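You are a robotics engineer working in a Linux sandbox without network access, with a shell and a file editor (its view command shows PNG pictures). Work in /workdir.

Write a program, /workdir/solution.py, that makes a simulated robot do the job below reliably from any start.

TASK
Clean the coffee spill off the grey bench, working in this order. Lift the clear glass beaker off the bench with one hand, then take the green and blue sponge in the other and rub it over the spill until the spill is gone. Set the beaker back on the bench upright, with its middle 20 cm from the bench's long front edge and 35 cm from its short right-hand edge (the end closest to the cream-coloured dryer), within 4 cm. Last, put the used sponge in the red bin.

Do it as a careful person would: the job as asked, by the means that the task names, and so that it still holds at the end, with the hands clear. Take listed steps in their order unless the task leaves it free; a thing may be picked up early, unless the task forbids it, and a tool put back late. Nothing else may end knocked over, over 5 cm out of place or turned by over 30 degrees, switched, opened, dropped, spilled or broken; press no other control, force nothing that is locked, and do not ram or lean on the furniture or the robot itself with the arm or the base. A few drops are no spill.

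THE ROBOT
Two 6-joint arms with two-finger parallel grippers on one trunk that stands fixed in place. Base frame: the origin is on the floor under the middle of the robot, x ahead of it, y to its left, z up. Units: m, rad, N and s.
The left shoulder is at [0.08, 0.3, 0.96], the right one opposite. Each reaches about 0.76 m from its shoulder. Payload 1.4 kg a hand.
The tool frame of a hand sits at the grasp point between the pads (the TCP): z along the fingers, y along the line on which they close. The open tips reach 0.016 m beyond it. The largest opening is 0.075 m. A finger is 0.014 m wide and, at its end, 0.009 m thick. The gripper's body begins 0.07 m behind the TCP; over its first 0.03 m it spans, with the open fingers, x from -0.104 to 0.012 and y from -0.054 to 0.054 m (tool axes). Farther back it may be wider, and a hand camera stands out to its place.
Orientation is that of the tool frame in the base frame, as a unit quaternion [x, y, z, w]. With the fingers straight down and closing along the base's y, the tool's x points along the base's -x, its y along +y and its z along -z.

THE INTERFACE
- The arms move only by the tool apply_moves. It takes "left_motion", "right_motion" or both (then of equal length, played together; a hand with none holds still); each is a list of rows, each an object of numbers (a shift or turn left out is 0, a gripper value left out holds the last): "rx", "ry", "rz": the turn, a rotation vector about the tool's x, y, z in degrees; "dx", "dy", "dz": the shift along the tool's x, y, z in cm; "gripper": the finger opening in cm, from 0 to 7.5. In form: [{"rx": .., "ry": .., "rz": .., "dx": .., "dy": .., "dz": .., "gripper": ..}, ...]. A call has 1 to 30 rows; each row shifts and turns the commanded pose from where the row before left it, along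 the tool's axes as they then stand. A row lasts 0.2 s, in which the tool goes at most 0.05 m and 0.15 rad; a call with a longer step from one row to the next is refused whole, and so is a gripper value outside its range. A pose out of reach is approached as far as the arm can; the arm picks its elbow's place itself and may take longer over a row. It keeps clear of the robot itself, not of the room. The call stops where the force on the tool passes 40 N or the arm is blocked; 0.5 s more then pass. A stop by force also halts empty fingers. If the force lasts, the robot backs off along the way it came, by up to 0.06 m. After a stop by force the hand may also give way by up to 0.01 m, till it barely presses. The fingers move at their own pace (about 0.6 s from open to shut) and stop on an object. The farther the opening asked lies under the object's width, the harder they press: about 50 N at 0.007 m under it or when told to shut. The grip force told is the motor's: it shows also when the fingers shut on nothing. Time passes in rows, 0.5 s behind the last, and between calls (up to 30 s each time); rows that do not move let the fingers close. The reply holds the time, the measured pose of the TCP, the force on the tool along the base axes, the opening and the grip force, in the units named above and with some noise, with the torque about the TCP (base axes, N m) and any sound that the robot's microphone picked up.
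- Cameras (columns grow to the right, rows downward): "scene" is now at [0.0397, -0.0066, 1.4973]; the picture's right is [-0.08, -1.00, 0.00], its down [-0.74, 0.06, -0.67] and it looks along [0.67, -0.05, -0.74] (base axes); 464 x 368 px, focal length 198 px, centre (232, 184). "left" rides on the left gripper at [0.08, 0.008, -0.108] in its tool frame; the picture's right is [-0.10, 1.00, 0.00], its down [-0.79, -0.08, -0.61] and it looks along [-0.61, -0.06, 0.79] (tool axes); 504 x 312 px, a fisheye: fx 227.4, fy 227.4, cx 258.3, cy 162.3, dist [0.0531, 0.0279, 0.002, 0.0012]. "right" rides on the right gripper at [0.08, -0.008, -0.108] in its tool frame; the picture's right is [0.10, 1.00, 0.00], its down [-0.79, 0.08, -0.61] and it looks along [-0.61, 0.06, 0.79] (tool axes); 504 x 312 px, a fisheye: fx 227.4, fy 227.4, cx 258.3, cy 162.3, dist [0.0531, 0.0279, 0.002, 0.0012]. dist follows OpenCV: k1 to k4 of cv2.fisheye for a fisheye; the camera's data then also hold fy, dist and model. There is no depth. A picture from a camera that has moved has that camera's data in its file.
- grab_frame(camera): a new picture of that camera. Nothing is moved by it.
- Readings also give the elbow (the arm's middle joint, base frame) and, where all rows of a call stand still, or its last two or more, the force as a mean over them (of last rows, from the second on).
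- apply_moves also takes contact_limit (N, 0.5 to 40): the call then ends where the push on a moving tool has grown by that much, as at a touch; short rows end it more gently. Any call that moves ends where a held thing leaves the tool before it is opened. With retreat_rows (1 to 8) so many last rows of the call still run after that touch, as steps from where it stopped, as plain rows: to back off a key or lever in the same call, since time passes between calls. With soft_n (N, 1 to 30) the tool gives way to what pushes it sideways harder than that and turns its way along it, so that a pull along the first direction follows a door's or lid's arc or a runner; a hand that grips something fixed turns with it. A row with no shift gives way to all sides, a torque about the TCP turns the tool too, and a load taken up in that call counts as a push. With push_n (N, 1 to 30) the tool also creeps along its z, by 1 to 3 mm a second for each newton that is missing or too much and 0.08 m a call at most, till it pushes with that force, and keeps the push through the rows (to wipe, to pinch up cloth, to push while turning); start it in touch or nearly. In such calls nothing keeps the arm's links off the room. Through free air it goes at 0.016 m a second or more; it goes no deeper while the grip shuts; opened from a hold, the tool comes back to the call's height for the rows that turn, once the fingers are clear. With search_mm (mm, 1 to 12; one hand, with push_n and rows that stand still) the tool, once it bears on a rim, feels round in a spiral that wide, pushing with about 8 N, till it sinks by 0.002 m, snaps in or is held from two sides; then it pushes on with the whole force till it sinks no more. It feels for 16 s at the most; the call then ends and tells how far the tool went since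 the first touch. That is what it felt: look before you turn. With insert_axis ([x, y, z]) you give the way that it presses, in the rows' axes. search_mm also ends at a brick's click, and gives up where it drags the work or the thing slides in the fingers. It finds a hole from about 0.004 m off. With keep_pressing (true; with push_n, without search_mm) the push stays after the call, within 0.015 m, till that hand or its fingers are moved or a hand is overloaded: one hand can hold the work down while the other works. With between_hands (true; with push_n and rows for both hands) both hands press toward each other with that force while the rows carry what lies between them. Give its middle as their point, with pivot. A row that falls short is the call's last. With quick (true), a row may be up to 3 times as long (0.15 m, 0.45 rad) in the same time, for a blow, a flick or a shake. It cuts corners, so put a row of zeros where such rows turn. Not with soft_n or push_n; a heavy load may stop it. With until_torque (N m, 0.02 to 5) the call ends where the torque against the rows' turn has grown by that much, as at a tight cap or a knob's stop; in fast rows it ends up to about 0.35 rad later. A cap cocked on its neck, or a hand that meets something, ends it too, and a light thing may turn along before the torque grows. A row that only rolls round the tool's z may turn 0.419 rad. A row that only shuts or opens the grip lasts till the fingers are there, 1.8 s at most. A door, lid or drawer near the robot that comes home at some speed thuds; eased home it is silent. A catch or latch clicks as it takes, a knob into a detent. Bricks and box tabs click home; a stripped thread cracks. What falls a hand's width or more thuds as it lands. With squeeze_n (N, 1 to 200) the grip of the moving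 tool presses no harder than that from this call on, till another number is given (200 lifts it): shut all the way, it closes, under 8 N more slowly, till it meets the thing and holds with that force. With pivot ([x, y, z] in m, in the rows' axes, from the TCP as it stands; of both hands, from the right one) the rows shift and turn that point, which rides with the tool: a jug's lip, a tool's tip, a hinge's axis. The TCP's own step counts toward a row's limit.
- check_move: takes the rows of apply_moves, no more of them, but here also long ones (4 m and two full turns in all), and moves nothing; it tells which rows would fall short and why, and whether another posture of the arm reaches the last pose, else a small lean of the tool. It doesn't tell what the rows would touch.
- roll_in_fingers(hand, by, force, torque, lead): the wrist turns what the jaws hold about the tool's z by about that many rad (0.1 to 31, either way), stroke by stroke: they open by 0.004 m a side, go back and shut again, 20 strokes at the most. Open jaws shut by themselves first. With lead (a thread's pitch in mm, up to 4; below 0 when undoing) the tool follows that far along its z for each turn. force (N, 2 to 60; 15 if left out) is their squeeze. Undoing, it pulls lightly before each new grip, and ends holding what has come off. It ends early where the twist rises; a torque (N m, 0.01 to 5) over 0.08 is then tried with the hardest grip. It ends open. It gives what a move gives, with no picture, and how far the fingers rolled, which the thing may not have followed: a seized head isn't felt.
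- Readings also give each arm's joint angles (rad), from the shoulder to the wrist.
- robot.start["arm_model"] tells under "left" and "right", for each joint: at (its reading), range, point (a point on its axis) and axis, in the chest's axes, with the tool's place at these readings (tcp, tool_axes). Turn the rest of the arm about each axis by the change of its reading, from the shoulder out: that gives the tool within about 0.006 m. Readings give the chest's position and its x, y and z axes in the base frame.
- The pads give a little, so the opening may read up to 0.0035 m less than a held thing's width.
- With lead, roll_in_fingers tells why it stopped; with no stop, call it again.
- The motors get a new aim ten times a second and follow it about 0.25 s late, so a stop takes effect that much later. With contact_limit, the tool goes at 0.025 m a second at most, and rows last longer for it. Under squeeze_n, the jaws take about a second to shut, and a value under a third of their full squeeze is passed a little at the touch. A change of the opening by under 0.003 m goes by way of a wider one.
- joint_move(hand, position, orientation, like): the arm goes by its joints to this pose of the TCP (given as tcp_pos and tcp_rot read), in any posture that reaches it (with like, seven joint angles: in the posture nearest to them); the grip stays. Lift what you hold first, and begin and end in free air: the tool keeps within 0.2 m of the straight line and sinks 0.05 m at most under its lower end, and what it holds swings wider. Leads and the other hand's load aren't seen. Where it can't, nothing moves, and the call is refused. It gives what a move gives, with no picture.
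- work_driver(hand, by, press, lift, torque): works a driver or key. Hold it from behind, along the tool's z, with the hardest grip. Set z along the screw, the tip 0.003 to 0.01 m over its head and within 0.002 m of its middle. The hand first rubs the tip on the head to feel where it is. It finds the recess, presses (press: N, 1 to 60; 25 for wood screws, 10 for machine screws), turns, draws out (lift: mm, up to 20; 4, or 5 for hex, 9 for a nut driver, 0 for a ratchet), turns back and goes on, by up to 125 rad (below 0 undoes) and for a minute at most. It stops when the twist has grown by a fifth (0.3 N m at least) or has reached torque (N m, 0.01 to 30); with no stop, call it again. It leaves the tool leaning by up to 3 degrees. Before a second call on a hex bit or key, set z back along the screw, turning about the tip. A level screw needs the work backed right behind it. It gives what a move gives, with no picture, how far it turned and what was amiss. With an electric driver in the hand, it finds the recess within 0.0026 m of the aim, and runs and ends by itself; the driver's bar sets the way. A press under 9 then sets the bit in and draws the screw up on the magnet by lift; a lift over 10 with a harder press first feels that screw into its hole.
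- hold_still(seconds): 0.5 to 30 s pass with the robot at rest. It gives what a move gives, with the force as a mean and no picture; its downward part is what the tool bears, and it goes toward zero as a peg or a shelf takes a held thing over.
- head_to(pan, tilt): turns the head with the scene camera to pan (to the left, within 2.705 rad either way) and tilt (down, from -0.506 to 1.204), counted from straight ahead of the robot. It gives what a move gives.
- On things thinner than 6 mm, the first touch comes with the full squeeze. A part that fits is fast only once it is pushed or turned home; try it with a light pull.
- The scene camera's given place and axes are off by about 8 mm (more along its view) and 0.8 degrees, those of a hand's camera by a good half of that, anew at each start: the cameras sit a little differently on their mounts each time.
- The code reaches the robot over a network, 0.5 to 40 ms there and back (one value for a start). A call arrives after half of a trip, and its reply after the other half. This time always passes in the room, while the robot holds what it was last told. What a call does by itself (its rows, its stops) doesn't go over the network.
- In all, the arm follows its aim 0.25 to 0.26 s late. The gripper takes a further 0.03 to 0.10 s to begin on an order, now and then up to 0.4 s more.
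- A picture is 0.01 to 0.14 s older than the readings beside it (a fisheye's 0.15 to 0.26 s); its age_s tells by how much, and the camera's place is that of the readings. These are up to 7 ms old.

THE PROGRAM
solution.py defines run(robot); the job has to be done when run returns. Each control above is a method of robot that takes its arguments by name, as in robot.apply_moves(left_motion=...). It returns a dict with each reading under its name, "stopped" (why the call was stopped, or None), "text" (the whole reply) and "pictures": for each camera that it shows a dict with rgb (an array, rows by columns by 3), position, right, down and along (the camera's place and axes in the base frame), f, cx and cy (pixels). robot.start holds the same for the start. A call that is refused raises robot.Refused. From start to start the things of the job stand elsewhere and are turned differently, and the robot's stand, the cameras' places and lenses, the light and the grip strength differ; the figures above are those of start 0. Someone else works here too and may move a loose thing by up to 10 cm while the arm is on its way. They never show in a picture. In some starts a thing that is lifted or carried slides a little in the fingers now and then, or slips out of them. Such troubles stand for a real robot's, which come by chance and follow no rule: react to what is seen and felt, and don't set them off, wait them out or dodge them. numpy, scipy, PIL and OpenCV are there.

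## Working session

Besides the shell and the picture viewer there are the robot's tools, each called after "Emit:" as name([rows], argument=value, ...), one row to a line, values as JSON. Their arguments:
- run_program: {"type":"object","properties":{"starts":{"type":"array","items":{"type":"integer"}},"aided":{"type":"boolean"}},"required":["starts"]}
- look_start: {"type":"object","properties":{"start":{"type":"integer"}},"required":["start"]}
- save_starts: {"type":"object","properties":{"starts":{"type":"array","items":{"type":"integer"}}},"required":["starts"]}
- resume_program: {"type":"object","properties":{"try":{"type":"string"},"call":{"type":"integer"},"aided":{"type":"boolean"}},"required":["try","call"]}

Start 0 reads:
time: 0.0
left_tcp_pos: [0.394, 0.2993, 0.8874]
left_tcp_rot: [0.005, 1.0, 0.003, -0.006]
left_wrist_force: [-0.9, -0.8, 0.2]
left_torque: [-0.03, 0.03, -0.01]
left_gripper_width: 0.0751
left_grasp_force: 0.1
left_joint angles: [0.005, 0.464, 0.0, 1.621, 1.066, 1.576, -0.005]
left_elbow: [0.1994, 0.2981, 1.1972]
right_tcp_pos: [0.3281, -0.5346, 0.8858]
right_tcp_rot: [0.002, 1.0, -0.007, 0.0]
right_wrist_force: [-0.1, 0.4, -0.5]
right_torque: [0.0, 0.0, 0.02]
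right_gripper_width: 0.0752
right_grasp_force: 0.0
right_joint angles: [-0.641, 0.494, 0.0, 1.583, 1.056, 1.581, -0.637]
right_elbow: [0.177, -0.3862, 1.1907]
chest position: [-0.0001, -0.0002, 0.9601]
chest axes: [[1.0, 0.0, 0.0], [0.0, 1.0, 0.0], [0.0, 0.0, 1.0]]
head pan, tilt: [-0.077, 0.834]
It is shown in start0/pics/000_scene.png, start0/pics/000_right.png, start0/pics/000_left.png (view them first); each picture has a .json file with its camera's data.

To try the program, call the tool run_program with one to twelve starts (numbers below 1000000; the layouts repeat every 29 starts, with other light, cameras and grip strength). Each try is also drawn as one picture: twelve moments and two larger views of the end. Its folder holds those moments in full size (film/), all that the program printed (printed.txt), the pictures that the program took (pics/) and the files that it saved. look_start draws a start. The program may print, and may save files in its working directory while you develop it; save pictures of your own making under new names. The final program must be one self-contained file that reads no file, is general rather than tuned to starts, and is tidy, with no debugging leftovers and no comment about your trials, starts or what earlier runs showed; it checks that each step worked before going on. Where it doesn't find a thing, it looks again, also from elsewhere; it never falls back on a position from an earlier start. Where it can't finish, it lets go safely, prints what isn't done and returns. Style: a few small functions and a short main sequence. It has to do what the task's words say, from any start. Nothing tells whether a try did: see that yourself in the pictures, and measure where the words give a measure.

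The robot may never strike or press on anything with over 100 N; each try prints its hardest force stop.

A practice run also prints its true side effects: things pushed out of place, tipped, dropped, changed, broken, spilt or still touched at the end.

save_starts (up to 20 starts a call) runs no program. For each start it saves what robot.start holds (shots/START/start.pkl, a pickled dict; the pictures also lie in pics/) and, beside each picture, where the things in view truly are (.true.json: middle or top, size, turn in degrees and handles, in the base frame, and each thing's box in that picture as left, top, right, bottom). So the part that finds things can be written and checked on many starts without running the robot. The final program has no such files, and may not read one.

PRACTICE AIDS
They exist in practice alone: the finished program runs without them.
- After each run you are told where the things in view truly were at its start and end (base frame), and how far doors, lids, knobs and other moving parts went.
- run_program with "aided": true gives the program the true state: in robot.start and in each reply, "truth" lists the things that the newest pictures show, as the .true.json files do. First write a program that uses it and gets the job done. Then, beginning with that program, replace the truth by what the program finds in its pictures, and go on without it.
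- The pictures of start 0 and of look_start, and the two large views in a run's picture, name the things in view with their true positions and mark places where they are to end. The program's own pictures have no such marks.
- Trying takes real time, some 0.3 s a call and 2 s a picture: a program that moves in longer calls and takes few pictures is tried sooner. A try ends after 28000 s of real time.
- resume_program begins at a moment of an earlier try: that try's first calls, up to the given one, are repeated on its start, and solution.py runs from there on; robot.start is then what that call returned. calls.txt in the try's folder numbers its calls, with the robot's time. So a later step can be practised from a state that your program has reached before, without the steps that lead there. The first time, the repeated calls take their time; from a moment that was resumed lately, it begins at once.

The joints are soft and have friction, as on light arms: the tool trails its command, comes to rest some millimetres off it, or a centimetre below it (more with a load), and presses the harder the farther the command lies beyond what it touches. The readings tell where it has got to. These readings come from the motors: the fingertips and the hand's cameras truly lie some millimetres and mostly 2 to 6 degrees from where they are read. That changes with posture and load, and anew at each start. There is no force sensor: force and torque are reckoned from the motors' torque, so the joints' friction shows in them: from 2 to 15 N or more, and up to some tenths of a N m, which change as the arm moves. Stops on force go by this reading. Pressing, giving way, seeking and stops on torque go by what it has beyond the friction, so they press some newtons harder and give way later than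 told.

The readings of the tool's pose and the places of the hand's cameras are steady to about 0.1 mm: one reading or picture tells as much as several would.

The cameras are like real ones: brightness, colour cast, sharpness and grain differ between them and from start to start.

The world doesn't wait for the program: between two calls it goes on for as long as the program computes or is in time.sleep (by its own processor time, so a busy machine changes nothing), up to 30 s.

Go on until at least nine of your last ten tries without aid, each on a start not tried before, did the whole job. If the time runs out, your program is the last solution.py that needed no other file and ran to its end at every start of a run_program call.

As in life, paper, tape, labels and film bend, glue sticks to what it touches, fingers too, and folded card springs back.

```bash
cd /workdir; ls -laR . | head -50; cat start0/pics/*.json; nproc; free -g; python3 -c "import cv2, numpy, scipy; print(cv2.__version__, numpy.__version__, scipy.__version__)"; pip list 2>/dev/null | head -80
```

```text
.:
total 16
drwxr-xr-x  4 agent agent 4096 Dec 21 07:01 .
drwxr-xr-x 22 root  root  4096 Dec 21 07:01 ..
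drwxr-xr-x  2 agent agent 4096 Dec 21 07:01 pics
drwxr-xr-x  3 agent agent 4096 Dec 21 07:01 start0

./pics:
total 8
drwxr-xr-x 2 agent agent 4096 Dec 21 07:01 .
drwxr-xr-x 4 agent agent 4096 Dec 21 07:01 ..

./start0:
total 12
drwxr-xr-x 3 agent agent 4096 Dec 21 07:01 .
drwxr-xr-x 4 agent agent 4096 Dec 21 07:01 ..
drwxr-xr-x 2 agent agent 4096 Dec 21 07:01 pics

./start0/pics:
total 676
drwxr-xr-x 2 agent agent   4096 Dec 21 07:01 .
drwxr-xr-x 3 agent agent   4096 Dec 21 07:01 ..
-rw-r--r-- 1 agent agent    272 Jan  1  1970 000_left.json
-rw-r--r-- 1 agent agent 205745 Jan  1  1970 000_left.png
-rw-r--r-- 1 agent agent    273 Jan  1  1970 000_right.json
-rw-r--r-- 1 agent agent 190359 Jan  1  1970 000_right.png
-rw-r--r-- 1 agent agent    200 Jan  1  1970 000_scene.json
-rw-r--r-- 1 agent agent 268505 Jan  1  1970 000_scene.png
{"position": [0.316, 0.3069, 0.9966], "right": [0.1074, 0.9942, 0.0048], "down": [0.7947, -0.0887, 0.6005], "along": [0.5975, -0.0606, -0.7996], "f": 227.4, "cx": 258.3, "cy": 162.3, "fy": 227.4, "dist": [0.0531, 0.0279, 0.002, 0.0012], "model": "fisheye", "age_s": 0.231}{"position": [0.249, -0.5402, 0.9946], "right": [-0.0933, 0.9955, -0.0125], "down": [0.7883, 0.0815, 0.6099], "along": [0.6082, 0.0471, -0.7924], "f": 227.4, "cx": 258.3, "cy": 162.3, "fy": 227.4, "dist": [0.0531, 0.0279, 0.002, 0.0012], "model": "fisheye", "age_s": 0.208}{"position": [0.0397, -0.0066, 1.4973], "right": [-0.0765, -0.9971, 0.0], "down": [-0.7386, 0.0567, -0.6717], "along": [0.6697, -0.0514, -0.7408], "f": 197.7, "cx": 232.0, "cy": 184.0, "age_s": 0.037}2
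               total        used        free      shared  buff/cache   available
Mem:               3           0           3           0           0           3
Swap:              0           0           0
4.12.0 2.3.5 1.16.1
```

View /workdir/start0/pics/000_scene.png

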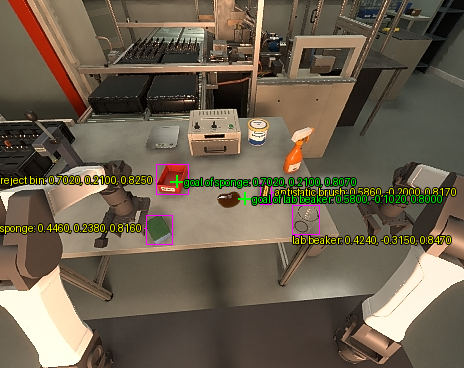

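View /workdir/start0/pics/000_right.png

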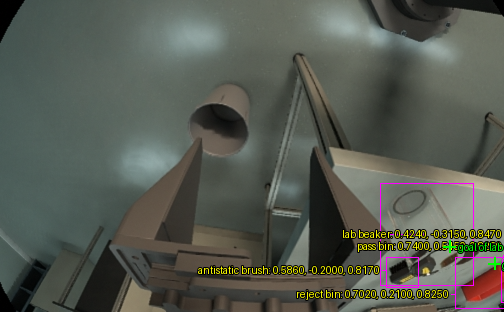

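View /workdir/start0/pics/000_left.png

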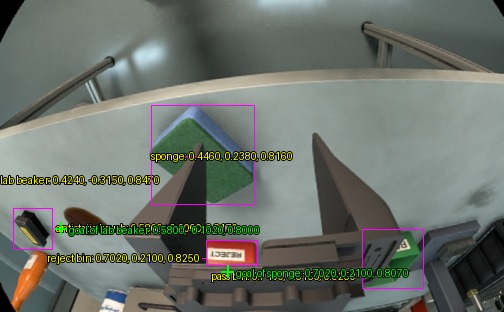

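Emit:
save_starts(starts=[0,1,2,3,4,5,6,7,8,9,10,11,12,13,14,15,16,17,18,19])

```text
shots/0: start.pkl, pics/000_scene.true.json, pics/000_right.true.json, pics/000_left.true.json
shots/1: start.pkl, pics/000_scene.true.json, pics/000_right.true.json, pics/000_left.true.json
shots/2: start.pkl, pics/000_scene.true.json, pics/000_right.true.json, pics/000_left.true.json
shots/3: start.pkl, pics/000_scene.true.json, pics/000_right.true.json, pics/000_left.true.json
shots/4: start.pkl, pics/000_scene.true.json, pics/000_right.true.json, pics/000_left.true.json
shots/5: start.pkl, pics/000_scene.true.json, pics/000_right.true.json, pics/000_left.true.json
shots/6: start.pkl, pics/000_scene.true.json, pics/000_right.true.json, pics/000_left.true.json
shots/7: start.pkl, pics/000_scene.true.json, pics/000_right.true.json, pics/000_left.true.json
shots/8: start.pkl, pics/000_scene.true.json, pics/000_right.true.json, pics/000_left.true.json
shots/9: start.pkl, pics/000_scene.true.json, pics/000_right.true.json, pics/000_left.true.json
shots/10: start.pkl, pics/000_scene.true.json, pics/000_right.true.json, pics/000_left.true.json
shots/11: start.pkl, pics/000_scene.true.json, pics/000_right.true.json, pics/000_left.true.json
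shots/12: start.pkl, pics/000_scene.true.json, pics/000_right.true.json, pics/000_left.true.json
shots/13: start.pkl, pics/000_scene.true.json, pics/000_right.true.json, pics/000_left.true.json
shots/14: start.pkl, pics/000_scene.true.json, pics/000_right.true.json, pics/000_left.true.json
start 15: the simulator could not run this start; take another
shots/16: start.pkl, pics/000_scene.true.json, pics/000_right.true.json, pics/000_left.true.json
shots/17: start.pkl, pics/000_scene.true.json, pics/000_right.true.json, pics/000_left.true.json
shots/18: start.pkl, pics/000_scene.true.json, pics/000_right.true.json, pics/000_left.true.json
shots/19: start.pkl, pics/000_scene.true.json, pics/000_right.true.json, pics/000_left.true.json
```

```bash
cd /workdir; ls shots/0 shots/0/pics; cat shots/0/pics/000_scene.true.json; echo; python3 -c "
import pickle
d=pickle.load(open('shots/0/start.pkl','rb'))
for k,v in d.items():
    if k=='pictures':
        for c,p in v.items(): print(c,{kk:(vv if kk!='rgb' else vv.shape) for kk,vv in p.items()})
    else: print(repr(k),v)
"
```

```text
shots/0:
pics
start.pkl

shots/0/pics:
000_left.json
000_left.png
000_left.true.json
000_right.json
000_right.png
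000_right.true.json
000_scene.json
000_scene.png
000_scene.true.json
{"time_s": 0.0, "things": [{"name": "lab beaker", "centre": [0.424, -0.315, 0.847], "size": [0.075, 0.071, 0.095], "yaw": 49.0, "tilt": 0, "foot_top_z": [0.8, 0.895], "box": [292, 205, 319, 234]}, {"name": "sponge", "centre": [0.446, 0.238, 0.816], "corners": [[0.5, 0.236, 0.803], [0.468, 0.287, 0.817], [0.392, 0.24, 0.829], [0.424, 0.189, 0.803]], "top_z": 0.832, "box": [146, 215, 172, 244]}, {"name": "reject bin", "centre": [0.702, 0.21, 0.825], "size": [0.1, 0.14, 0.05], "yaw": -101.0, "tilt": 0, "foot_top_z": [0.8, 0.85], "box": [156, 164, 188, 194]}, {"name": "pass bin", "centre": [0.74, 0.515, 0.825], "size": [0.1, 0.14, 0.05], "yaw": -90.0, "tilt": 0, "foot_top_z": [0.8, 0.85]}, {"name": "antistatic brush", "centre": [0.586, -0.2, 0.817], "size": [0.094, 0.034, 0.034], "yaw": -20.0, "tilt": 0, "foot_top_z": [0.8, 0.834], "box": [260, 183, 271, 204]}]}
'stopped' None
'text' time: 0.0
left_tcp_pos: [0.394, 0.2993, 0.8874]
left_tcp_rot: [0.005, 1.0, 0.003, -0.006]
left_wrist_force: [-0.9, -0.8, 0.2]
left_torque: [-0.03, 0.03, -0.01]
left_gripper_width: 0.0751
left_grasp_force: 0.1
left_joint angles: [0.005, 0.464, 0.0, 1.621, 1.066, 1.576, -0.005]
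left_elbow: [0.1994, 0.2981, 1.1972]
right_tcp_pos: [0.3281, -0.5346, 0.8858]
right_tcp_rot: [0.002, 1.0, -0.007, 0.0]
right_wrist_force: [-0.1, 0.4, -0.5]
right_torque: [0.0, 0.0, 0.02]
right_gripper_width: 0.0752
right_grasp_force: 0.0
right_joint angles: [-0.641, 0.494, 0.0, 1.583, 1.056, 1.581, -0.637]
right_elbow: [0.177, -0.3862, 1.1907]
chest position: [-0.0001, -0.0002, 0.9601]
chest axes: [[1.0, 0.0, 0.0], [0.0, 1.0, 0.0], [0.0, 0.0, 1.0]]
head pan, tilt: [-0.077, 0.834]
'time' 0.0
'left_tcp_pos' [0.394, 0.2993, 0.8874]
'left_tcp_rot' [0.005, 1.0, 0.003, -0.006]
'left_wrist_force' [-0.9, -0.8, 0.2]
'left_torque' [-0.03, 0.03, -0.01]
'left_gripper_width' 0.0751
'left_grasp_force' 0.1
'left_joint angles' [0.005, 0.464, 0.0, 1.621, 1.066, 1.576, -0.005]
'left_elbow' [0.1994, 0.2981, 1.1972]
'right_tcp_pos' [0.3281, -0.5346, 0.8858]
'right_tcp_rot' [0.002, 1.0, -0.007, 0.0]
'right_wrist_force' [-0.1, 0.4, -0.5]
'right_torque' [0.0, 0.0, 0.02]
'right_gripper_width' 0.0752
'right_grasp_force' 0.0
'right_joint angles' [-0.641, 0.494, 0.0, 1.583, 1.056, 1.581, -0.637]
'right_elbow' [0.177, -0.3862, 1.1907]
'chest position' [-0.0001, -0.0002, 0.9601]
'chest axes' [[1.0, 0.0, 0.0], [0.0, 1.0, 0.0], [0.0, 0.0, 1.0]]
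'head pan, tilt' [-0.077, 0.834]
scene {'position': array([ 0.0397, -0.0066,  1.4973]), 'right': array([-0.0765, -0.9971,  0.    ]), 'down': array([-0.7386,  0.0567, -0.6717]), 'along': array([ 0.6697, -0.0514, -0.7408]), 'f': 197.7, 'cx': 232.0, 'cy': 184.0, 'age_s': 0.037, 'rgb': (368, 464, 3)}
right {'position': array([ 0.249 , -0.5402,  0.9946]), 'right': array([-0.0933,  0.9955, -0.0125]), 'down': array([0.7883, 0.0815, 0.6099]), 'along': array([ 0.6082,  0.0471, -0.7924]), 'f': 227.4, 'cx': 258.3, 'cy': 162.3, 'fy': 227.4, 'dist': array([0.0531, 0.0279, 0.002 , 0.0012]), 'model': 'fisheye', 'age_s': 0.208, 'rgb': (312, 504, 3)}
left {'position': array([0.316 , 0.3069, 0.9966]), 'right': array([0.1074, 0.9942, 0.0048]), 'down': array([ 0.7947, -0.0887,  0.6005]), 'along': array([ 0.5975, -0.0606, -0.7996]), 'f': 227.4, 'cx': 258.3, 'cy': 162.3, 'fy': 227.4, 'dist': array([0.0531, 0.0279, 0.002 , 0.0012]), 'model': 'fisheye', 'age_s': 0.231, 'rgb': (312, 504, 3)}
'arm_model' {'left': {'at': [0.00506, 0.46478, 0.0, 1.62228, 1.06657, 1.57621, -0.00471], 'range': [[-2.58309, 3.01942], [-1.53589, 2.05949], [0.0, 0.0], [0.03491, 3.05433], [-1.53589, 1.53589], [0.03491, 3.10669], [-2.05949, 2.05949]], 'point': [[0.06, 0.3, -0.0409], [0.08, 0.2999, 0.0], [0.08, 0.2999, 0.0], [0.1983, 0.2993, 0.236], [0.441, 0.298, 0.1672], [0.4796, 0.2979, 0.0927], [0.4397, 0.2983, 0.0579]], 'axis': [[0.0, 0.0, -1.0], [0.0051, 1.0, 0.0], [0.0, 0.0, 0.0], [0.0051, 1.0, 0.0], [0.0051, 1.0, 0.0], [0.9999, -0.0051, -0.0121], [0.0121, -0.0054, 0.9999]], 'slides': [False, False, False, False, False, False, False], 'tcp': [0.3941, 0.2994, -0.0725], 'tool_axes': [[-0.9999, 0.0098, 0.0122], [0.0099, 0.9999, 0.0053], [-0.0121, 0.0054, -0.9999]]}, 'right': {'at': [-0.64036, 0.49393, 0.0, 1.58249, 1.0568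, 1.58162, -0.63635], 'range': [[-2.58309, 3.01942], [-1.53589, 2.05949], [0.0, 0.0], [0.03491, 3.05433], [-1.53589, 1.53589], [0.03491, 3.10669], [-2.05949, 2.05949]], 'point': [[0.06, -0.3, -0.0409], [0.0761, -0.3119, 0.0], [0.0761, -0.3119, 0.0], [0.1764, -0.3867, 0.2324], [0.3716, -0.5322, 0.1662], [0.4037, -0.5562, 0.0925], [0.3721, -0.533, 0.0569]], 'axis': [[0.0, 0.0, 1.0], [0.5976, 0.8018, 0.0], [0.0, 0.0, 0.0], [0.5976, 0.8018, 0.0], [0.5976, 0.8018, 0.0], [-0.8018, 0.5975, -0.0082], [0.0001, -0.0136, -0.9999]], 'slides': [False, False, False, False, False, False, False], 'tcp': [0.3281, -0.5346, -0.0741], 'tool_axes': [[-1.0, 0.0041, -0.0002], [0.0041, 0.9999, -0.0136], [0.0001, -0.0136, -0.9999]]}}
```

Emit:
save_starts(starts=[20,21,22,23,24,25,26,27,28,29,30,31,32,33,34,35,36,37,38,44])

```text
shots/20: start.pkl, pics/000_scene.true.json, pics/000_right.true.json, pics/000_left.true.json
shots/21: start.pkl, pics/000_scene.true.json, pics/000_right.true.json, pics/000_left.true.json
shots/22: start.pkl, pics/000_scene.true.json, pics/000_right.true.json, pics/000_left.true.json
shots/23: start.pkl, pics/000_scene.true.json, pics/000_right.true.json, pics/000_left.true.json
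shots/24: start.pkl, pics/000_scene.true.json, pics/000_right.true.json, pics/000_left.true.json
shots/25: start.pkl, pics/000_scene.true.json, pics/000_right.true.json, pics/000_left.true.json
shots/26: start.pkl, pics/000_scene.true.json, pics/000_right.true.json, pics/000_left.true.json
shots/27: start.pkl, pics/000_scene.true.json, pics/000_right.true.json, pics/000_left.true.json
shots/28: start.pkl, pics/000_scene.true.json, pics/000_right.true.json, pics/000_left.true.json
shots/29: start.pkl, pics/000_scene.true.json, pics/000_right.true.json, pics/000_left.true.json
shots/30: start.pkl, pics/000_scene.true.json, pics/000_right.true.json, pics/000_left.true.json
shots/31: start.pkl, pics/000_scene.true.json, pics/000_right.true.json, pics/000_left.true.json
shots/32: start.pkl, pics/000_scene.true.json, pics/000_right.true.json, pics/000_left.true.json
shots/33: start.pkl, pics/000_scene.true.json, pics/000_right.true.json, pics/000_left.true.json
shots/34: start.pkl, pics/000_scene.true.json, pics/000_right.true.json, pics/000_left.true.json
shots/35: start.pkl, pics/000_scene.true.json, pics/000_right.true.json, pics/000_left.true.json
shots/36: start.pkl, pics/000_scene.true.json, pics/000_right.true.json, pics/000_left.true.json
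shots/37: start.pkl, pics/000_scene.true.json, pics/000_right.true.json, pics/000_left.true.json
shots/38: start.pkl, pics/000_scene.true.json, pics/000_right.true.json, pics/000_left.true.json
shots/44: start.pkl, pics/000_scene.true.json, pics/000_right.true.json, pics/000_left.true.json
```

```bash
cd /workdir; mkdir -p dev v; cat > dev/summ.py <<'E'
import json,glob,pickle,os
for s in sorted(int(x) for x in os.listdir('shots')):
    if not os.path.exists(f'shots/{s}/start.pkl'): continue
    d=pickle.load(open(f'shots/{s}/start.pkl','rb'))
    th={}
    for c in ['left','right','scene']:
        for t in json.load(open(f'shots/{s}/pics/000_{c}.true.json'))['things']: th[t['name']]=t
    print(s,'L',d['left_tcp_pos'],'R',d['right_tcp_pos'],d['head pan, tilt'],d['chest position'], d['pictures']['scene']['f'])
    for n,t in th.items():
        print('    ',n,t['centre'],t.get('size'),t.get('yaw'),t.get('foot_top_z'),t.get('top_z'),t.get('corners',''))
E
python3 dev/summ.py
cat > dev/mont.py <<'E'
import sys,cv2,numpy as np
def mont(ims,cols,scale=1):
    h=max(i.shape[0] for i in ims);w=max(i.shape[1] for i in ims)
    rows=(len(ims)+cols-1)//cols
    o=np.zeros((rows*h,cols*w,3),np.uint8)
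    for k,i in enumerate(ims):
        o[k//cols*h:k//cols*h+i.shape[0],k%cols*w:k%cols*w+i.shape[1]]=i
    return cv2.resize(o,None,fx=scale,fy=scale,interpolation=cv2.INTER_CUBIC) if scale!=1 else o
if __name__=='__main__':
    out=sys.argv[1];cols=int(sys.argv[2]);sc=float(sys.argv[3])
    ims=[]
    for f in sys.argv[4:]:
        i=cv2.imread(f); cv2.putText(i,f[-34:],(3,12),0,0.4,(0,255,255),1); ims.append(i)
    cv2.imwrite(out,mont(ims,cols,sc))
E
python3 dev/mont.py v/m1.png 4 1 $(for s in 0 1 2 3 4 5 6 7 8 9 10 11; do echo shots/$s/pics/000_scene.png; done)
python3 dev/mont.py v/m2.png 4 1 $(for s in 12 13 14 16 17 18 19 20 21 22 23 24 25 26 27 28; do echo shots/$s/pics/000_scene.png; done)
```

```text
0 L [0.394, 0.2993, 0.8874] R [0.3281, -0.5346, 0.8858] [-0.077, 0.834] [-0.0001, -0.0002, 0.9601] 197.7
     lab beaker [0.424, -0.315, 0.847] [0.075, 0.071, 0.095] 49.0 [0.8, 0.895] None 
     sponge [0.446, 0.238, 0.816] None None None 0.832 [[0.5, 0.236, 0.803], [0.468, 0.287, 0.817], [0.392, 0.24, 0.829], [0.424, 0.189, 0.803]]
     reject bin [0.702, 0.21, 0.825] [0.1, 0.14, 0.05] -101.0 [0.8, 0.85] None 
     pass bin [0.74, 0.515, 0.825] [0.1, 0.14, 0.05] -90.0 [0.8, 0.85] None 
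     antistatic brush [0.586, -0.2, 0.817] [0.094, 0.034, 0.034] -20.0 [0.8, 0.834] None 
1 L [0.3935, 0.2969, 0.8883] R [0.3067, -0.3001, 0.8849] [-0.188, 1.07] [-0.0, -0.0001, 0.9601] 228.7
     lab beaker [0.236, -0.171, 0.847] [0.075, 0.071, 0.095] 53.0 [0.8, 0.895] None 
     sponge [0.3, 0.201, 0.816] None None None 0.832 [[0.342, 0.235, 0.817], [0.284, 0.253, 0.803], [0.258, 0.167, 0.803], [0.316, 0.149, 0.803]]
     reject bin [0.518, 0.249, 0.825] [0.1, 0.14, 0.05] -31.0 [0.8, 0.85] None 
     antistatic brush [0.446, -0.15, 0.817] [0.094, 0.034, 0.034] -20.0 [0.8, 0.834] None 
     alcohol spray bottle [0.55, -0.32, 0.912] [0.099, 0.052, 0.225] 110.0 [0.8, 1.025] None 
     alcohol spray bottle trigger [0.56, -0.349, 0.98] None None None None 
     pass bin [0.54, 0.565, 0.825] [0.1, 0.14, 0.05] -90.0 [0.8, 0.85] None 
     dryer power switch [0.73, 0.145, 0.956] None None None None 
     dryer drawer [0.715, 0.06, 0.849] None None None None 
     dryer heat switch [0.73, 0.06, 0.956] None None None None 
2 L [0.3982, 0.2994, 0.8857] R [0.3342, -0.5281, 0.8866] [-0.093, 1.096] [0.0, 0.0001, 0.9602] 236.1
     lab beaker [0.411, -0.312, 0.847] [0.075, 0.071, 0.095] 105.0 [0.8, 0.895] None 
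     sponge [0.38, 0.11, 0.816] None None None 0.832 [[0.433, 0.103, 0.803], [0.366, 0.162, 0.817], [0.327, 0.117, 0.803], [0.394, 0.058, 0.803]]
     reject bin [0.635, 0.295, 0.825] [0.1, 0.14, 0.05] 170.0 [0.8, 0.85] None 
     pass bin [0.64, 0.565, 0.825] [0.1, 0.14, 0.05] -90.0 [0.8, 0.85] None 
     alcohol spray bottle [0.65, -0.32, 0.912] [0.099, 0.052, 0.225] 110.0 [0.8, 1.025] None 
     alcohol spray bottle trigger [0.66, -0.349, 0.98] None None None None 
     antistatic brush [0.536, -0.15, 0.817] [0.094, 0.034, 0.034] -20.0 [0.8, 0.834] None 
3 L [0.3973, 0.2999, 0.8851] R [0.3513, -0.5092, 0.887] [-0.147, 0.77] [-0.0, -0.0, 0.96] 192.3
     lab beaker [0.482, -0.3, 0.847] [0.075, 0.071, 0.095] -14.0 [0.8, 0.895] None 
     sponge [0.446, 0.205, 0.816] None None None 0.832 [[0.495, 0.183, 0.803], [0.447, 0.259, 0.803], [0.397, 0.227, 0.803], [0.445, 0.151, 0.829]]Traceback (most recent call last):
  File "/workdir/dev/summ.py", line 10, in <module>
    print('    ',n,t['centre'],t.get('size'),t.get('yaw'),t.get('foot_top_z'),t.get('top_z'),t.get('corners',''))
                   ~^^^^^^^^^^
KeyError: 'centre'
```

View /workdir/v/m1.png

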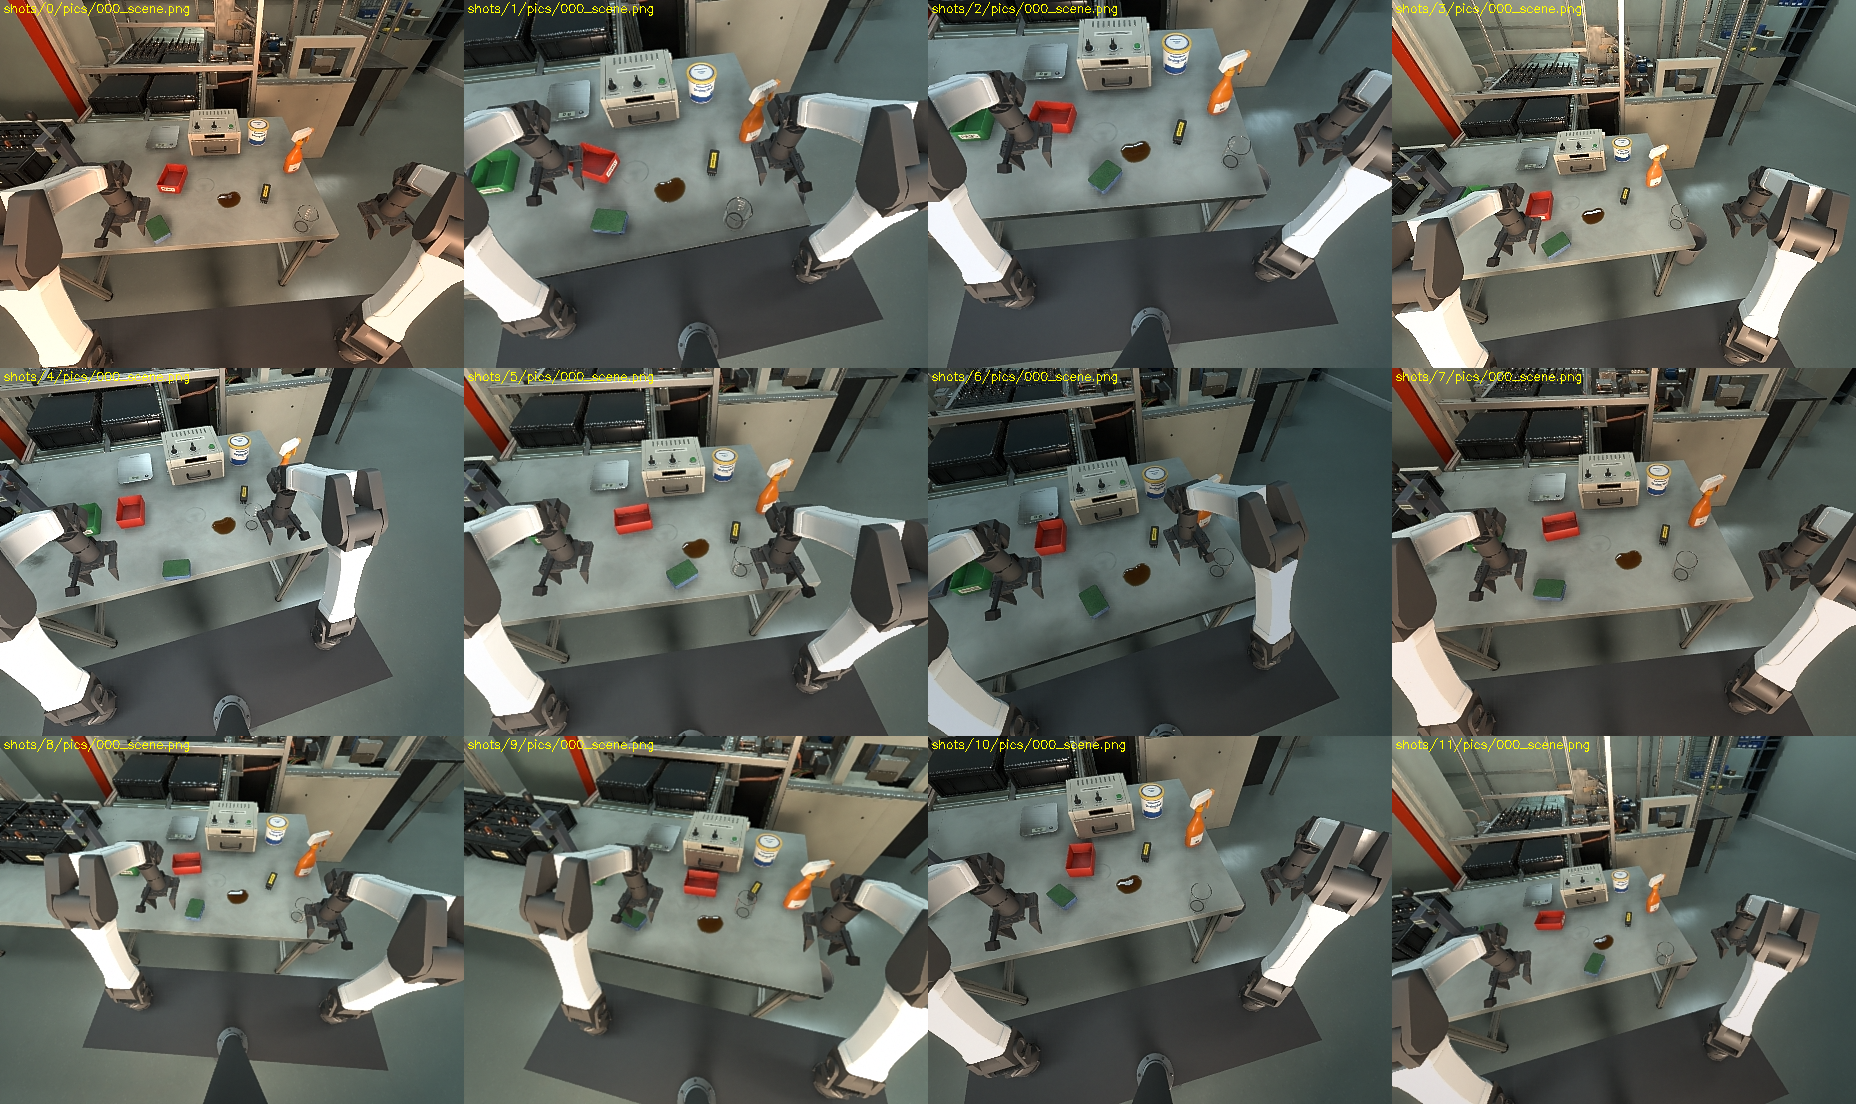

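View /workdir/v/m2.png

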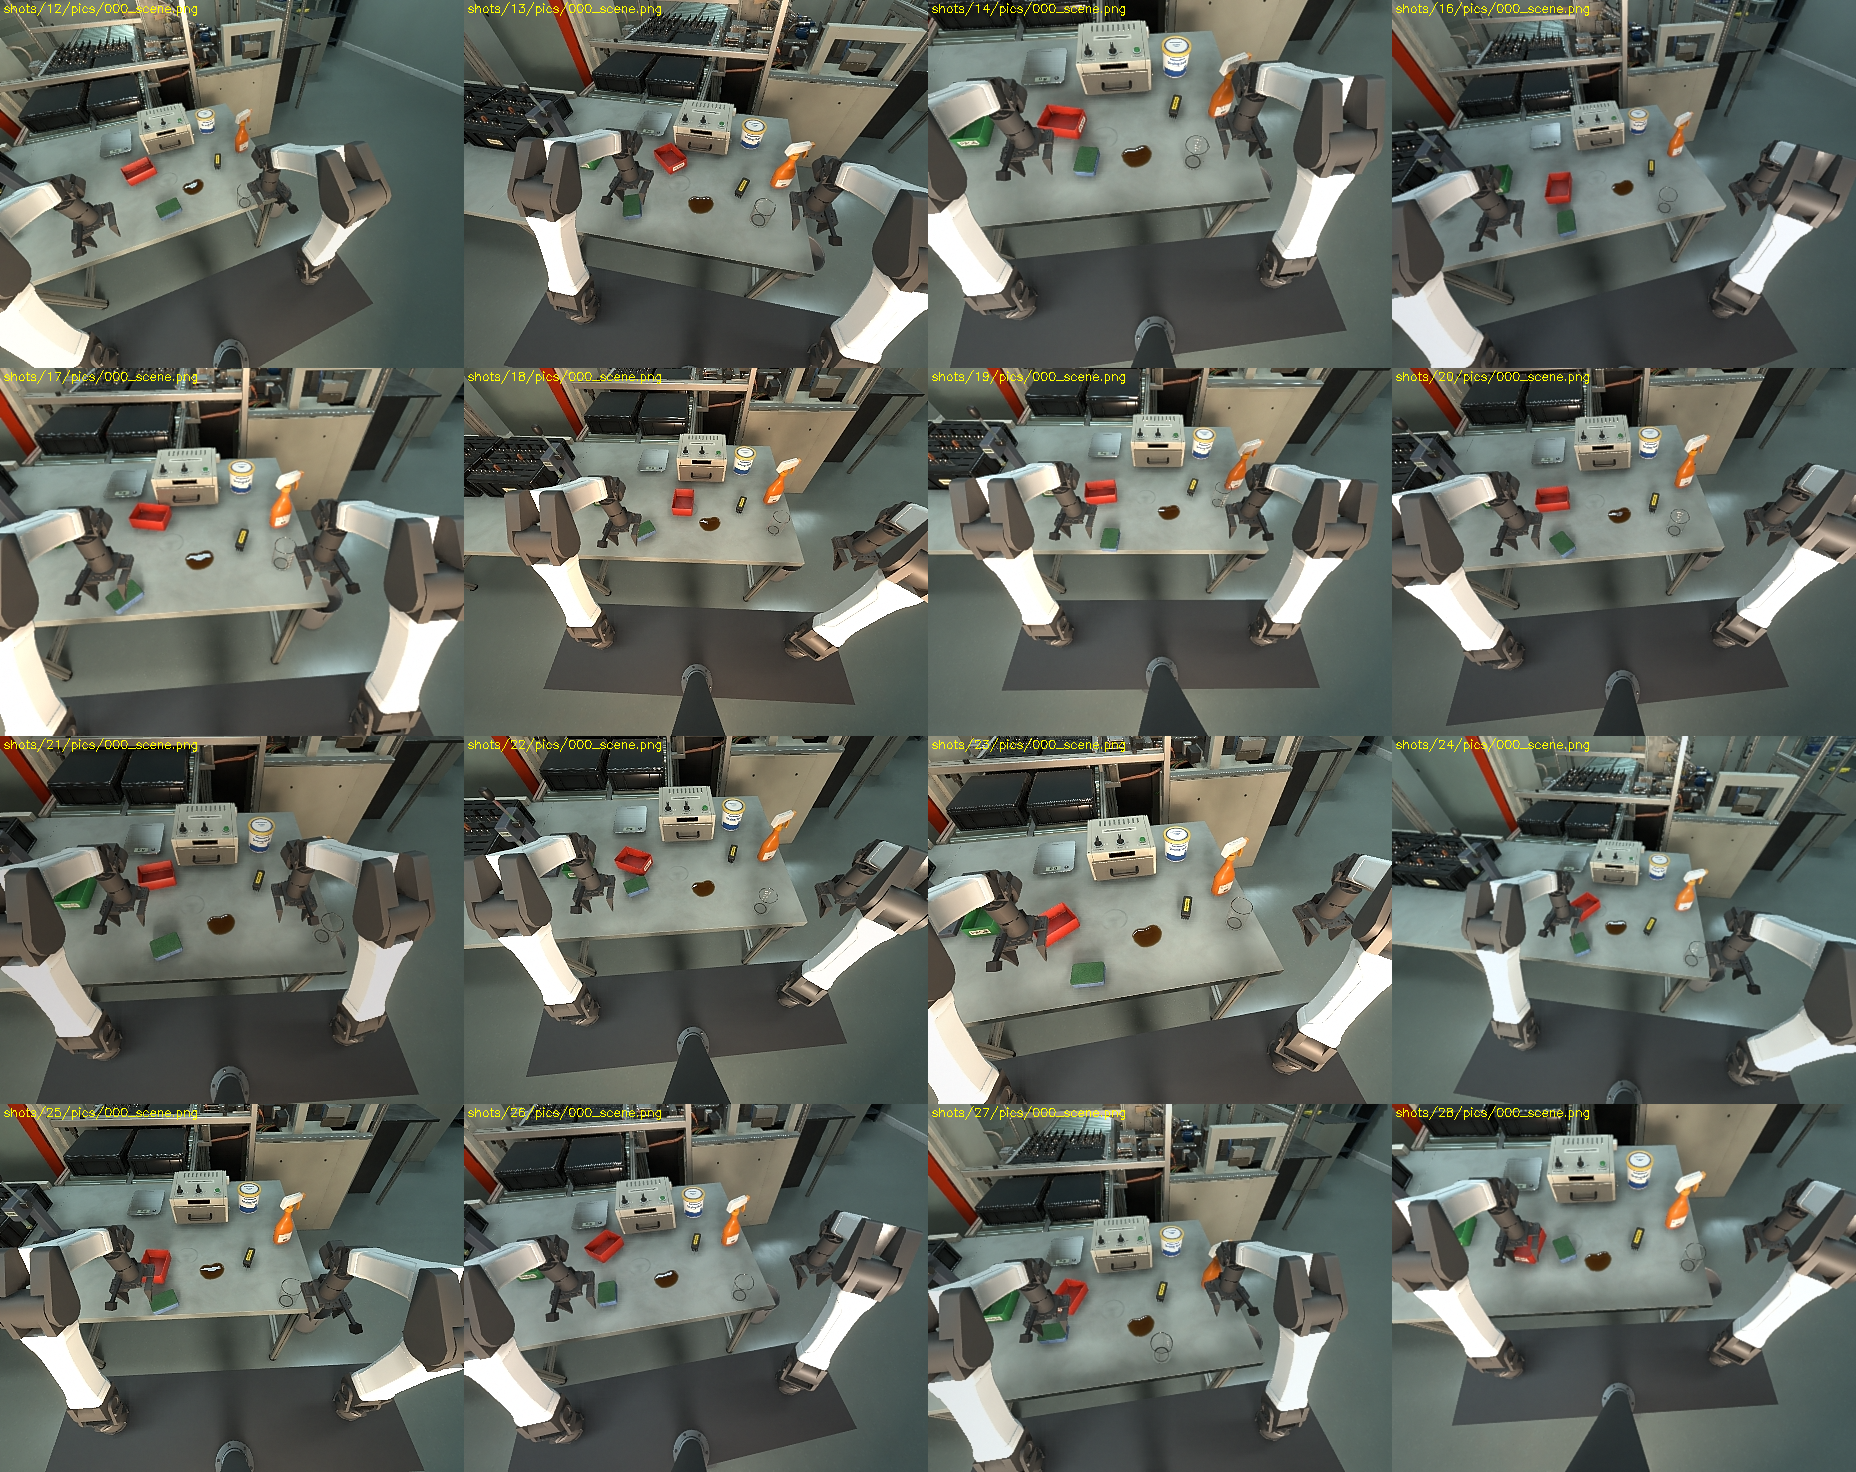

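```bash
cd /workdir; cat > dev/summ.py <<'E'
import json,glob,pickle,os
import numpy as np
names=set()
for s in sorted(int(x) for x in os.listdir('shots')):
    if not os.path.exists(f'shots/{s}/start.pkl'): continue
    d=pickle.load(open(f'shots/{s}/start.pkl','rb'))
    th={}
    for c in ['left','right','scene']:
        for t in json.load(open(f'shots/{s}/pics/000_{c}.true.json'))['things']: th[t['name']]=t
    names|=set(th)
    def g(n,k='centre'):
        return th[n].get(k) if n in th else None
    c=np.array(g('sponge','corners'))
    e1=c[1]-c[0];e2=c[2]-c[1]
    if np.hypot(*e1[:2])<np.hypot(*e2[:2]): e1,e2=e2,e1
    print(s,'L',np.round(d['left_tcp_pos'],2),'R',np.round(d['right_tcp_pos'],2),'bk',g('lab beaker')[:2] if g('lab beaker') else None,g('lab beaker','yaw'),g('lab beaker','size'),'sp',g('sponge'),round(np.degrees(np.arctan2(e1[1],e1[0]))%180),np.round([np.hypot(*e1[:2]),np.hypot(*e2[:2])],3),'bin',g('reject bin'),g('reject bin','yaw'),'br',g('antistatic brush'),'pass',g('pass bin'), g('pass bin','yaw'))
print(names)
E
python3 dev/summ.py; cat shots/3/pics/000_scene.true.json
```

```text
0 L [0.39 0.3  0.89] R [ 0.33 -0.53  0.89] bk [0.424, -0.315] 49.0 [0.075, 0.071, 0.095] sp [0.446, 0.238, 0.816] 32 [0.089 0.06 ] bin [0.702, 0.21, 0.825] -101.0 br [0.586, -0.2, 0.817] pass [0.74, 0.515, 0.825] -90.0
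1 L [0.39 0.3  0.89] R [ 0.31 -0.3   0.88] bk [0.236, -0.171] 53.0 [0.075, 0.071, 0.095] sp [0.3, 0.201, 0.816] 73 [0.09  0.061] bin [0.518, 0.249, 0.825] -31.0 br [0.446, -0.15, 0.817] pass [0.54, 0.565, 0.825] -90.0
2 L [0.4  0.3  0.89] R [ 0.33 -0.53  0.89] bk [0.411, -0.312] 105.0 [0.075, 0.071, 0.095] sp [0.38, 0.11, 0.816] 139 [0.089 0.06 ] bin [0.635, 0.295, 0.825] 170.0 br [0.536, -0.15, 0.817] pass [0.64, 0.565, 0.825] -90.0
3 L [0.4  0.3  0.89] R [ 0.35 -0.51  0.89] bk [0.482, -0.3] -14.0 [0.075, 0.071, 0.095] sp [0.446, 0.205, 0.816] 122 [0.09  0.059] bin [0.65, 0.299, 0.825] -89.0 br None pass None None
4 L [0.4  0.3  0.89] R [ 0.4  -0.3   0.88] bk [0.551, -0.256] 44.0 [0.075, 0.071, 0.095] sp [0.413, 0.08, 0.816] 79 [0.091 0.06 ] bin [0.741, 0.231, 0.825] 87.0 br [0.72, -0.272, 0.817] pass [0.74, 0.415, 0.825] -90.0
5 L [0.4  0.3  0.89] R [ 0.31 -0.3   0.88] bk [0.415, -0.231] -152.0 [0.075, 0.071, 0.095] sp [0.416, -0.027, 0.816] 116 [0.09 0.06] bin [0.689, 0.142, 0.825] -174.0 br [0.573, -0.25, 0.817] pass [0.69, 0.465, 0.825] -90.0
6 L [0.4  0.3  0.89] R [ 0.39 -0.22  0.89] bk [0.359, -0.327] -36.0 [0.075, 0.071, 0.095] sp [0.363, 0.12, 0.816] 20 [0.089 0.059] bin [0.682, 0.25, 0.825] 86.0 br [0.57, -0.146, 0.817] pass [0.59, 0.515, 0.825] -90.0
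7 L [0.4  0.3  0.89] R [ 0.32 -0.55  0.89] bk [0.443, -0.274] -7.0 [0.075, 0.071, 0.095] sp [0.42, 0.192, 0.816] 80 [0.089 0.06 ] bin [0.711, 0.174, 0.825] 10.0 br [0.628, -0.25, 0.817] pass [0.69, 0.465, 0.825] -90.0
8 L [0.4  0.3  0.89] R [ 0.31 -0.3   0.88] bk [0.436, -0.257] -78.0 [0.075, 0.071, 0.095] sp [0.434, 0.194, 0.816] 172 [0.089 0.061] bin [0.701, 0.276, 0.825] 9.0 br [0.619, -0.15, 0.817] pass [0.69, 0.565, 0.825] -90.0
9 L [0.4  0.3  0.89] R [ 0.4  -0.3   0.88] bk [0.561, -0.063] 1.0 [0.075, 0.071, 0.095] sp [0.427, 0.358, 0.816] 73 [0.09 0.06] bin [0.66, 0.131, 0.825] 2.0 br [0.675, -0.1, 0.817] pass [0.64, 0.615, 0.825] -90.0
10 L [0.4  0.3  0.89] R [ 0.32 -0.54  0.89] bk [0.42, -0.273] 131.0 [0.075, 0.071, 0.095] sp [0.568, 0.217, 0.816] 38 [0.089 0.06 ] bin [0.731, 0.131, 0.825] 81.0 br None pass [0.74, 0.515, 0.825] -90.0
11 L [0.4  0.3  0.89] R [ 0.31 -0.55  0.89] bk [0.409, -0.286] -83.0 [0.075, 0.071, 0.095] sp [0.456, 0.018, 0.816] 146 [0.09 0.06] bin [0.782, 0.219, 0.825] -13.0 br None pass [0.74, 0.515, 0.825] -90.0
12 L [0.4  0.3  0.89] R [ 0.31 -0.3   0.88] bk [0.409, -0.236] -175.0 [0.075, 0.071, 0.095] sp [0.489, 0.086, 0.816] 101 [0.09 0.06] bin [0.758, 0.191, 0.825] 17.0 br [0.684, -0.2, 0.817] pass [0.74, 0.515, 0.825] -90.0
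13 L [0.4  0.3  0.89] R [ 0.39 -0.3   0.88] bk [0.451, -0.172] 112.0 [0.075, 0.071, 0.095] sp [0.41, 0.319, 0.816] 21 [0.09 0.06] bin [0.69, 0.239, 0.825] -43.0 br [0.581, -0.1, 0.817] pass [0.64, 0.615, 0.825] -90.0
14 L [0.4  0.3  0.89] R [ 0.4  -0.3   0.88] bk [0.437, -0.18] 67.0 [0.075, 0.071, 0.095] sp [0.465, 0.173, 0.816] 169 [0.09 0.06] bin [0.634, 0.26, 0.825] -16.0 br [0.676, -0.15, 0.817] pass [0.64, 0.565, 0.825] -90.0
16 L [0.4  0.3  0.89] R [ 0.29 -0.57  0.89] bk [0.434, -0.287] 170.0 [0.075, 0.071, 0.095] sp [0.446, 0.118, 0.816] 3 [0.09 0.06] bin [0.627, 0.139, 0.825] 83.0 br [0.654, -0.3, 0.817] pass [0.74, 0.415, 0.825] -90.0
17 L [0.4  0.3  0.88] R [ 0.4  -0.3   0.88] bk [0.542, -0.227] -64.0 [0.075, 0.071, 0.095] sp [0.438, 0.287, 0.816] 132 [0.089 0.059] bin [0.795, 0.255, 0.825] 167.0 br [0.649, -0.1, 0.817] pass None None
18 L [0.4  0.3  0.89] R [ 0.32 -0.54  0.89] bk [0.555, -0.347] 156.0 [0.075, 0.071, 0.095] sp [0.513, 0.268, 0.816] 125 [0.09  0.059] bin [0.693, 0.096, 0.825] 88.0 br None pass [0.74, 0.515, 0.825] -90.0
19 L [0.4  0.3  0.89] R [ 0.4  -0.3   0.88] bk [0.636, -0.272] -70.0 [0.075, 0.071, 0.095] sp [0.421, 0.207, 0.816] 176 [0.09 0.06] bin [0.677, 0.278, 0.825] -172.0 br [0.72, -0.159, 0.817] pass [0.74, 0.515, 0.825] -90.0
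20 L [0.4  0.3  0.89] R [ 0.33 -0.53  0.89] bk [0.475, -0.266] 65.0 [0.075, 0.071, 0.095] sp [0.441, 0.196, 0.816] 36 [0.09 0.06] bin [0.678, 0.25, 0.825] 3.0 br [0.624, -0.2, 0.817] pass [0.74, 0.515, 0.825] -90.0
21 L [0.4  0.3  0.89] R [ 0.39 -0.22  0.88] bk [0.365, -0.351] 162.0 [0.075, 0.071, 0.095] sp [0.342, 0.196, 0.816] 112 [0.09  0.061] bin [0.656, 0.265, 0.825] -168.0 br [0.619, -0.15, 0.817] pass [0.59, 0.565, 0.825] -90.0
22 L [0.4  0.3  0.89] R [ 0.32 -0.55  0.89] bk [0.408, -0.322] 66.0 [0.075, 0.071, 0.095] sp [0.548, 0.201, 0.816] 111 [0.09 0.06] bin [0.686, 0.217, 0.825] -27.0 br None pass [0.69, 0.465, 0.825] -90.0
23 L [0.4  0.3  0.89] R [ 0.32 -0.54  0.89] bk [0.484, -0.36] -178.0 [0.075, 0.071, 0.095] sp [0.36, 0.155, 0.816] 86 [0.09 0.06] bin [0.563, 0.273, 0.825] 33.0 br [0.567, -0.2, 0.817] pass [0.64, 0.515, 0.825] -90.0
24 L [0.4  0.3  0.89] R [ 0.31 -0.3   0.88] bk [0.399, -0.23] 80.0 [0.075, 0.071, 0.095] sp [0.408, 0.248, 0.816] 33 [0.089 0.06 ] bin [0.616, 0.283, 0.825] -125.0 br [0.541, -0.05, 0.817] pass None None
25 L [0.4  0.3  0.88] R [ 0.31 -0.3   0.88] bk [0.42, -0.224] 124.0 [0.075, 0.071, 0.095] sp [0.427, 0.235, 0.816] 114 [0.09  0.059] bin [0.596, 0.292, 0.825] 84.0 br [0.629, -0.1, 0.817] pass None None
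26 L [0.4  0.3  0.89] R [ 0.35 -0.52  0.89] bk [0.398, -0.273] 126.0 [0.075, 0.071, 0.095] sp [0.489, 0.244, 0.816] 1 [0.09 0.06] bin [0.745, 0.267, 0.825] 49.0 br None pass [0.69, 0.565, 0.825] -90.0
27 L [0.4  0.3  0.89] R [ 0.4  -0.3   0.88] bk [0.306, -0.053] 34.0 [0.075, 0.071, 0.095] sp [0.434, 0.329, 0.816] 90 [0.09 0.06] bin [0.593, 0.294, 0.825] -112.0 br [0.57, -0.092, 0.817] pass [0.59, 0.565, 0.825] -90.0
28 L [0.4  0.3  0.89] R [ 0.36 -0.5   0.89] bk [0.394, -0.285] -48.0 [0.075, 0.071, 0.095] sp [0.479, 0.187, 0.816] 23 [0.089 0.06 ] bin [0.504, 0.33, 0.825] -104.0 br [0.513, -0.1, 0.817] pass [0.59, 0.615, 0.825] -90.0
29 L [0.4  0.3  0.89] R [ 0.33 -0.53  0.89] bk [0.424, -0.315] 49.0 [0.075, 0.071, 0.095] sp [0.446, 0.238, 0.816] 32 [0.089 0.06 ] bin [0.702, 0.21, 0.825] -101.0 br [0.586, -0.2, 0.817] pass [0.74, 0.515, 0.825] -90.0
30 L [0.39 0.3  0.89] R [ 0.31 -0.3   0.88] bk [0.236, -0.171] 53.0 [0.075, 0.071, 0.095] sp [0.3, 0.201, 0.816] 73 [0.09  0.061] bin [0.518, 0.249, 0.825] -31.0 br [0.446, -0.15, 0.817] pass [0.54, 0.565, 0.825] -90.0
31 L [0.4  0.3  0.89] R [ 0.34 -0.53  0.89] bk [0.411, -0.312] 105.0 [0.075, 0.071, 0.095] sp [0.38, 0.11, 0.816] 139 [0.089 0.06 ] bin [0.635, 0.295, 0.825] 170.0 br [0.536, -0.15, 0.817] pass [0.64, 0.565, 0.825] -90.0
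32 L [0.4  0.3  0.89] R [ 0.35 -0.51  0.89] bk [0.482, -0.3] -14.0 [0.075, 0.071, 0.095] sp [0.446, 0.205, 0.816] 122 [0.09  0.059] bin [0.65, 0.299, 0.825] -89.0 br None pass None None
33 L [0.4  0.3  0.89] R [ 0.4  -0.3   0.88] bk [0.551, -0.256] 44.0 [0.075, 0.071, 0.095] sp [0.413, 0.08, 0.816] 79 [0.091 0.06 ] bin [0.741, 0.231, 0.825] 87.0 br [0.72, -0.272, 0.817] pass [0.74, 0.415, 0.825] -90.0
34 L [0.4  0.3  0.89] R [ 0.31 -0.3   0.88] bk [0.415, -0.231] -152.0 [0.075, 0.071, 0.095] sp [0.416, -0.027, 0.816] 116 [0.09 0.06] bin [0.689, 0.142, 0.825] -174.0 br [0.573, -0.25, 0.817] pass [0.69, 0.465, 0.825] -90.0
35 L [0.4  0.3  0.89] R [ 0.39 -0.22  0.88] bk [0.359, -0.327] -36.0 [0.075, 0.071, 0.095] sp [0.363, 0.12, 0.816] 20 [0.089 0.059] bin [0.682, 0.25, 0.825] 86.0 br [0.57, -0.146, 0.817] pass [0.59, 0.515, 0.825] -90.0
36 L [0.4  0.3  0.89] R [ 0.31 -0.3   0.88] bk [0.443, -0.274] -7.0 [0.075, 0.071, 0.095] sp [0.42, 0.192, 0.816] 80 [0.089 0.06 ] bin [0.711, 0.174, 0.825] 10.0 br [0.628, -0.25, 0.817] pass [0.69, 0.465, 0.825] -90.0
37 L [0.4  0.3  0.88] R [ 0.31 -0.3   0.88] bk [0.436, -0.257] -78.0 [0.075, 0.071, 0.095] sp [0.434, 0.194, 0.816] 172 [0.089 0.061] bin [0.701, 0.276, 0.825] 9.0 br [0.619, -0.15, 0.817] pass [0.69, 0.565, 0.825] -90.0
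38 L [0.4  0.3  0.89] R [ 0.4  -0.3   0.88] bk [0.561, -0.063] 1.0 [0.075, 0.071, 0.095] sp [0.427, 0.358, 0.816] 73 [0.09 0.06] bin [0.66, 0.131, 0.825] 2.0 br [0.675, -0.1, 0.817] pass [0.64, 0.615, 0.825] -90.0
44 L [0.4  0.3  0.89] R [ 0.33 -0.53  0.89] bk [0.378, -0.324] 119.0 [0.075, 0.071, 0.095] sp [0.382, 0.201, 0.816] 16 [0.089 0.06 ] bin [0.613, 0.18, 0.825] 30.0 br None pass [0.64, 0.565, 0.825] -90.0
{'press lever', 'reject bin', 'lab beaker', 'dryer start button', 'check bench top', 'dryer power switch', 'dryer drawer', 'dryer heat switch', 'alcohol spray bottle', 'sponge', 'alcohol spray bottle trigger', 'pass bin', 'antistatic brush', 'press ram'}
{"time_s": 0.0, "things": [{"name": "lab beaker", "centre": [0.482, -0.3, 0.847], "size": [0.075, 0.071, 0.095], "yaw": -14.0, "tilt": 0, "foot_top_z": [0.8, 0.895], "box": [276, 204, 297, 231]}, {"name": "sponge", "centre": [0.446, 0.205, 0.816], "corners": [[0.495, 0.183, 0.803], [0.447, 0.259, 0.803], [0.397, 0.227, 0.803], [0.445, 0.151, 0.829]], "top_z": 0.832, "box": [149, 232, 179, 260]}, {"name": "check bench top", "top": [0.8, 0.875, 0.8], "size": [2.41, 0.8], "yaw": -90.0}, {"name": "reject bin", "centre": [0.65, 0.299, 0.825], "size": [0.1, 0.14, 0.05], "yaw": -89.0, "tilt": 0, "foot_top_z": [0.8, 0.85], "box": [133, 191, 162, 221]}]}
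```

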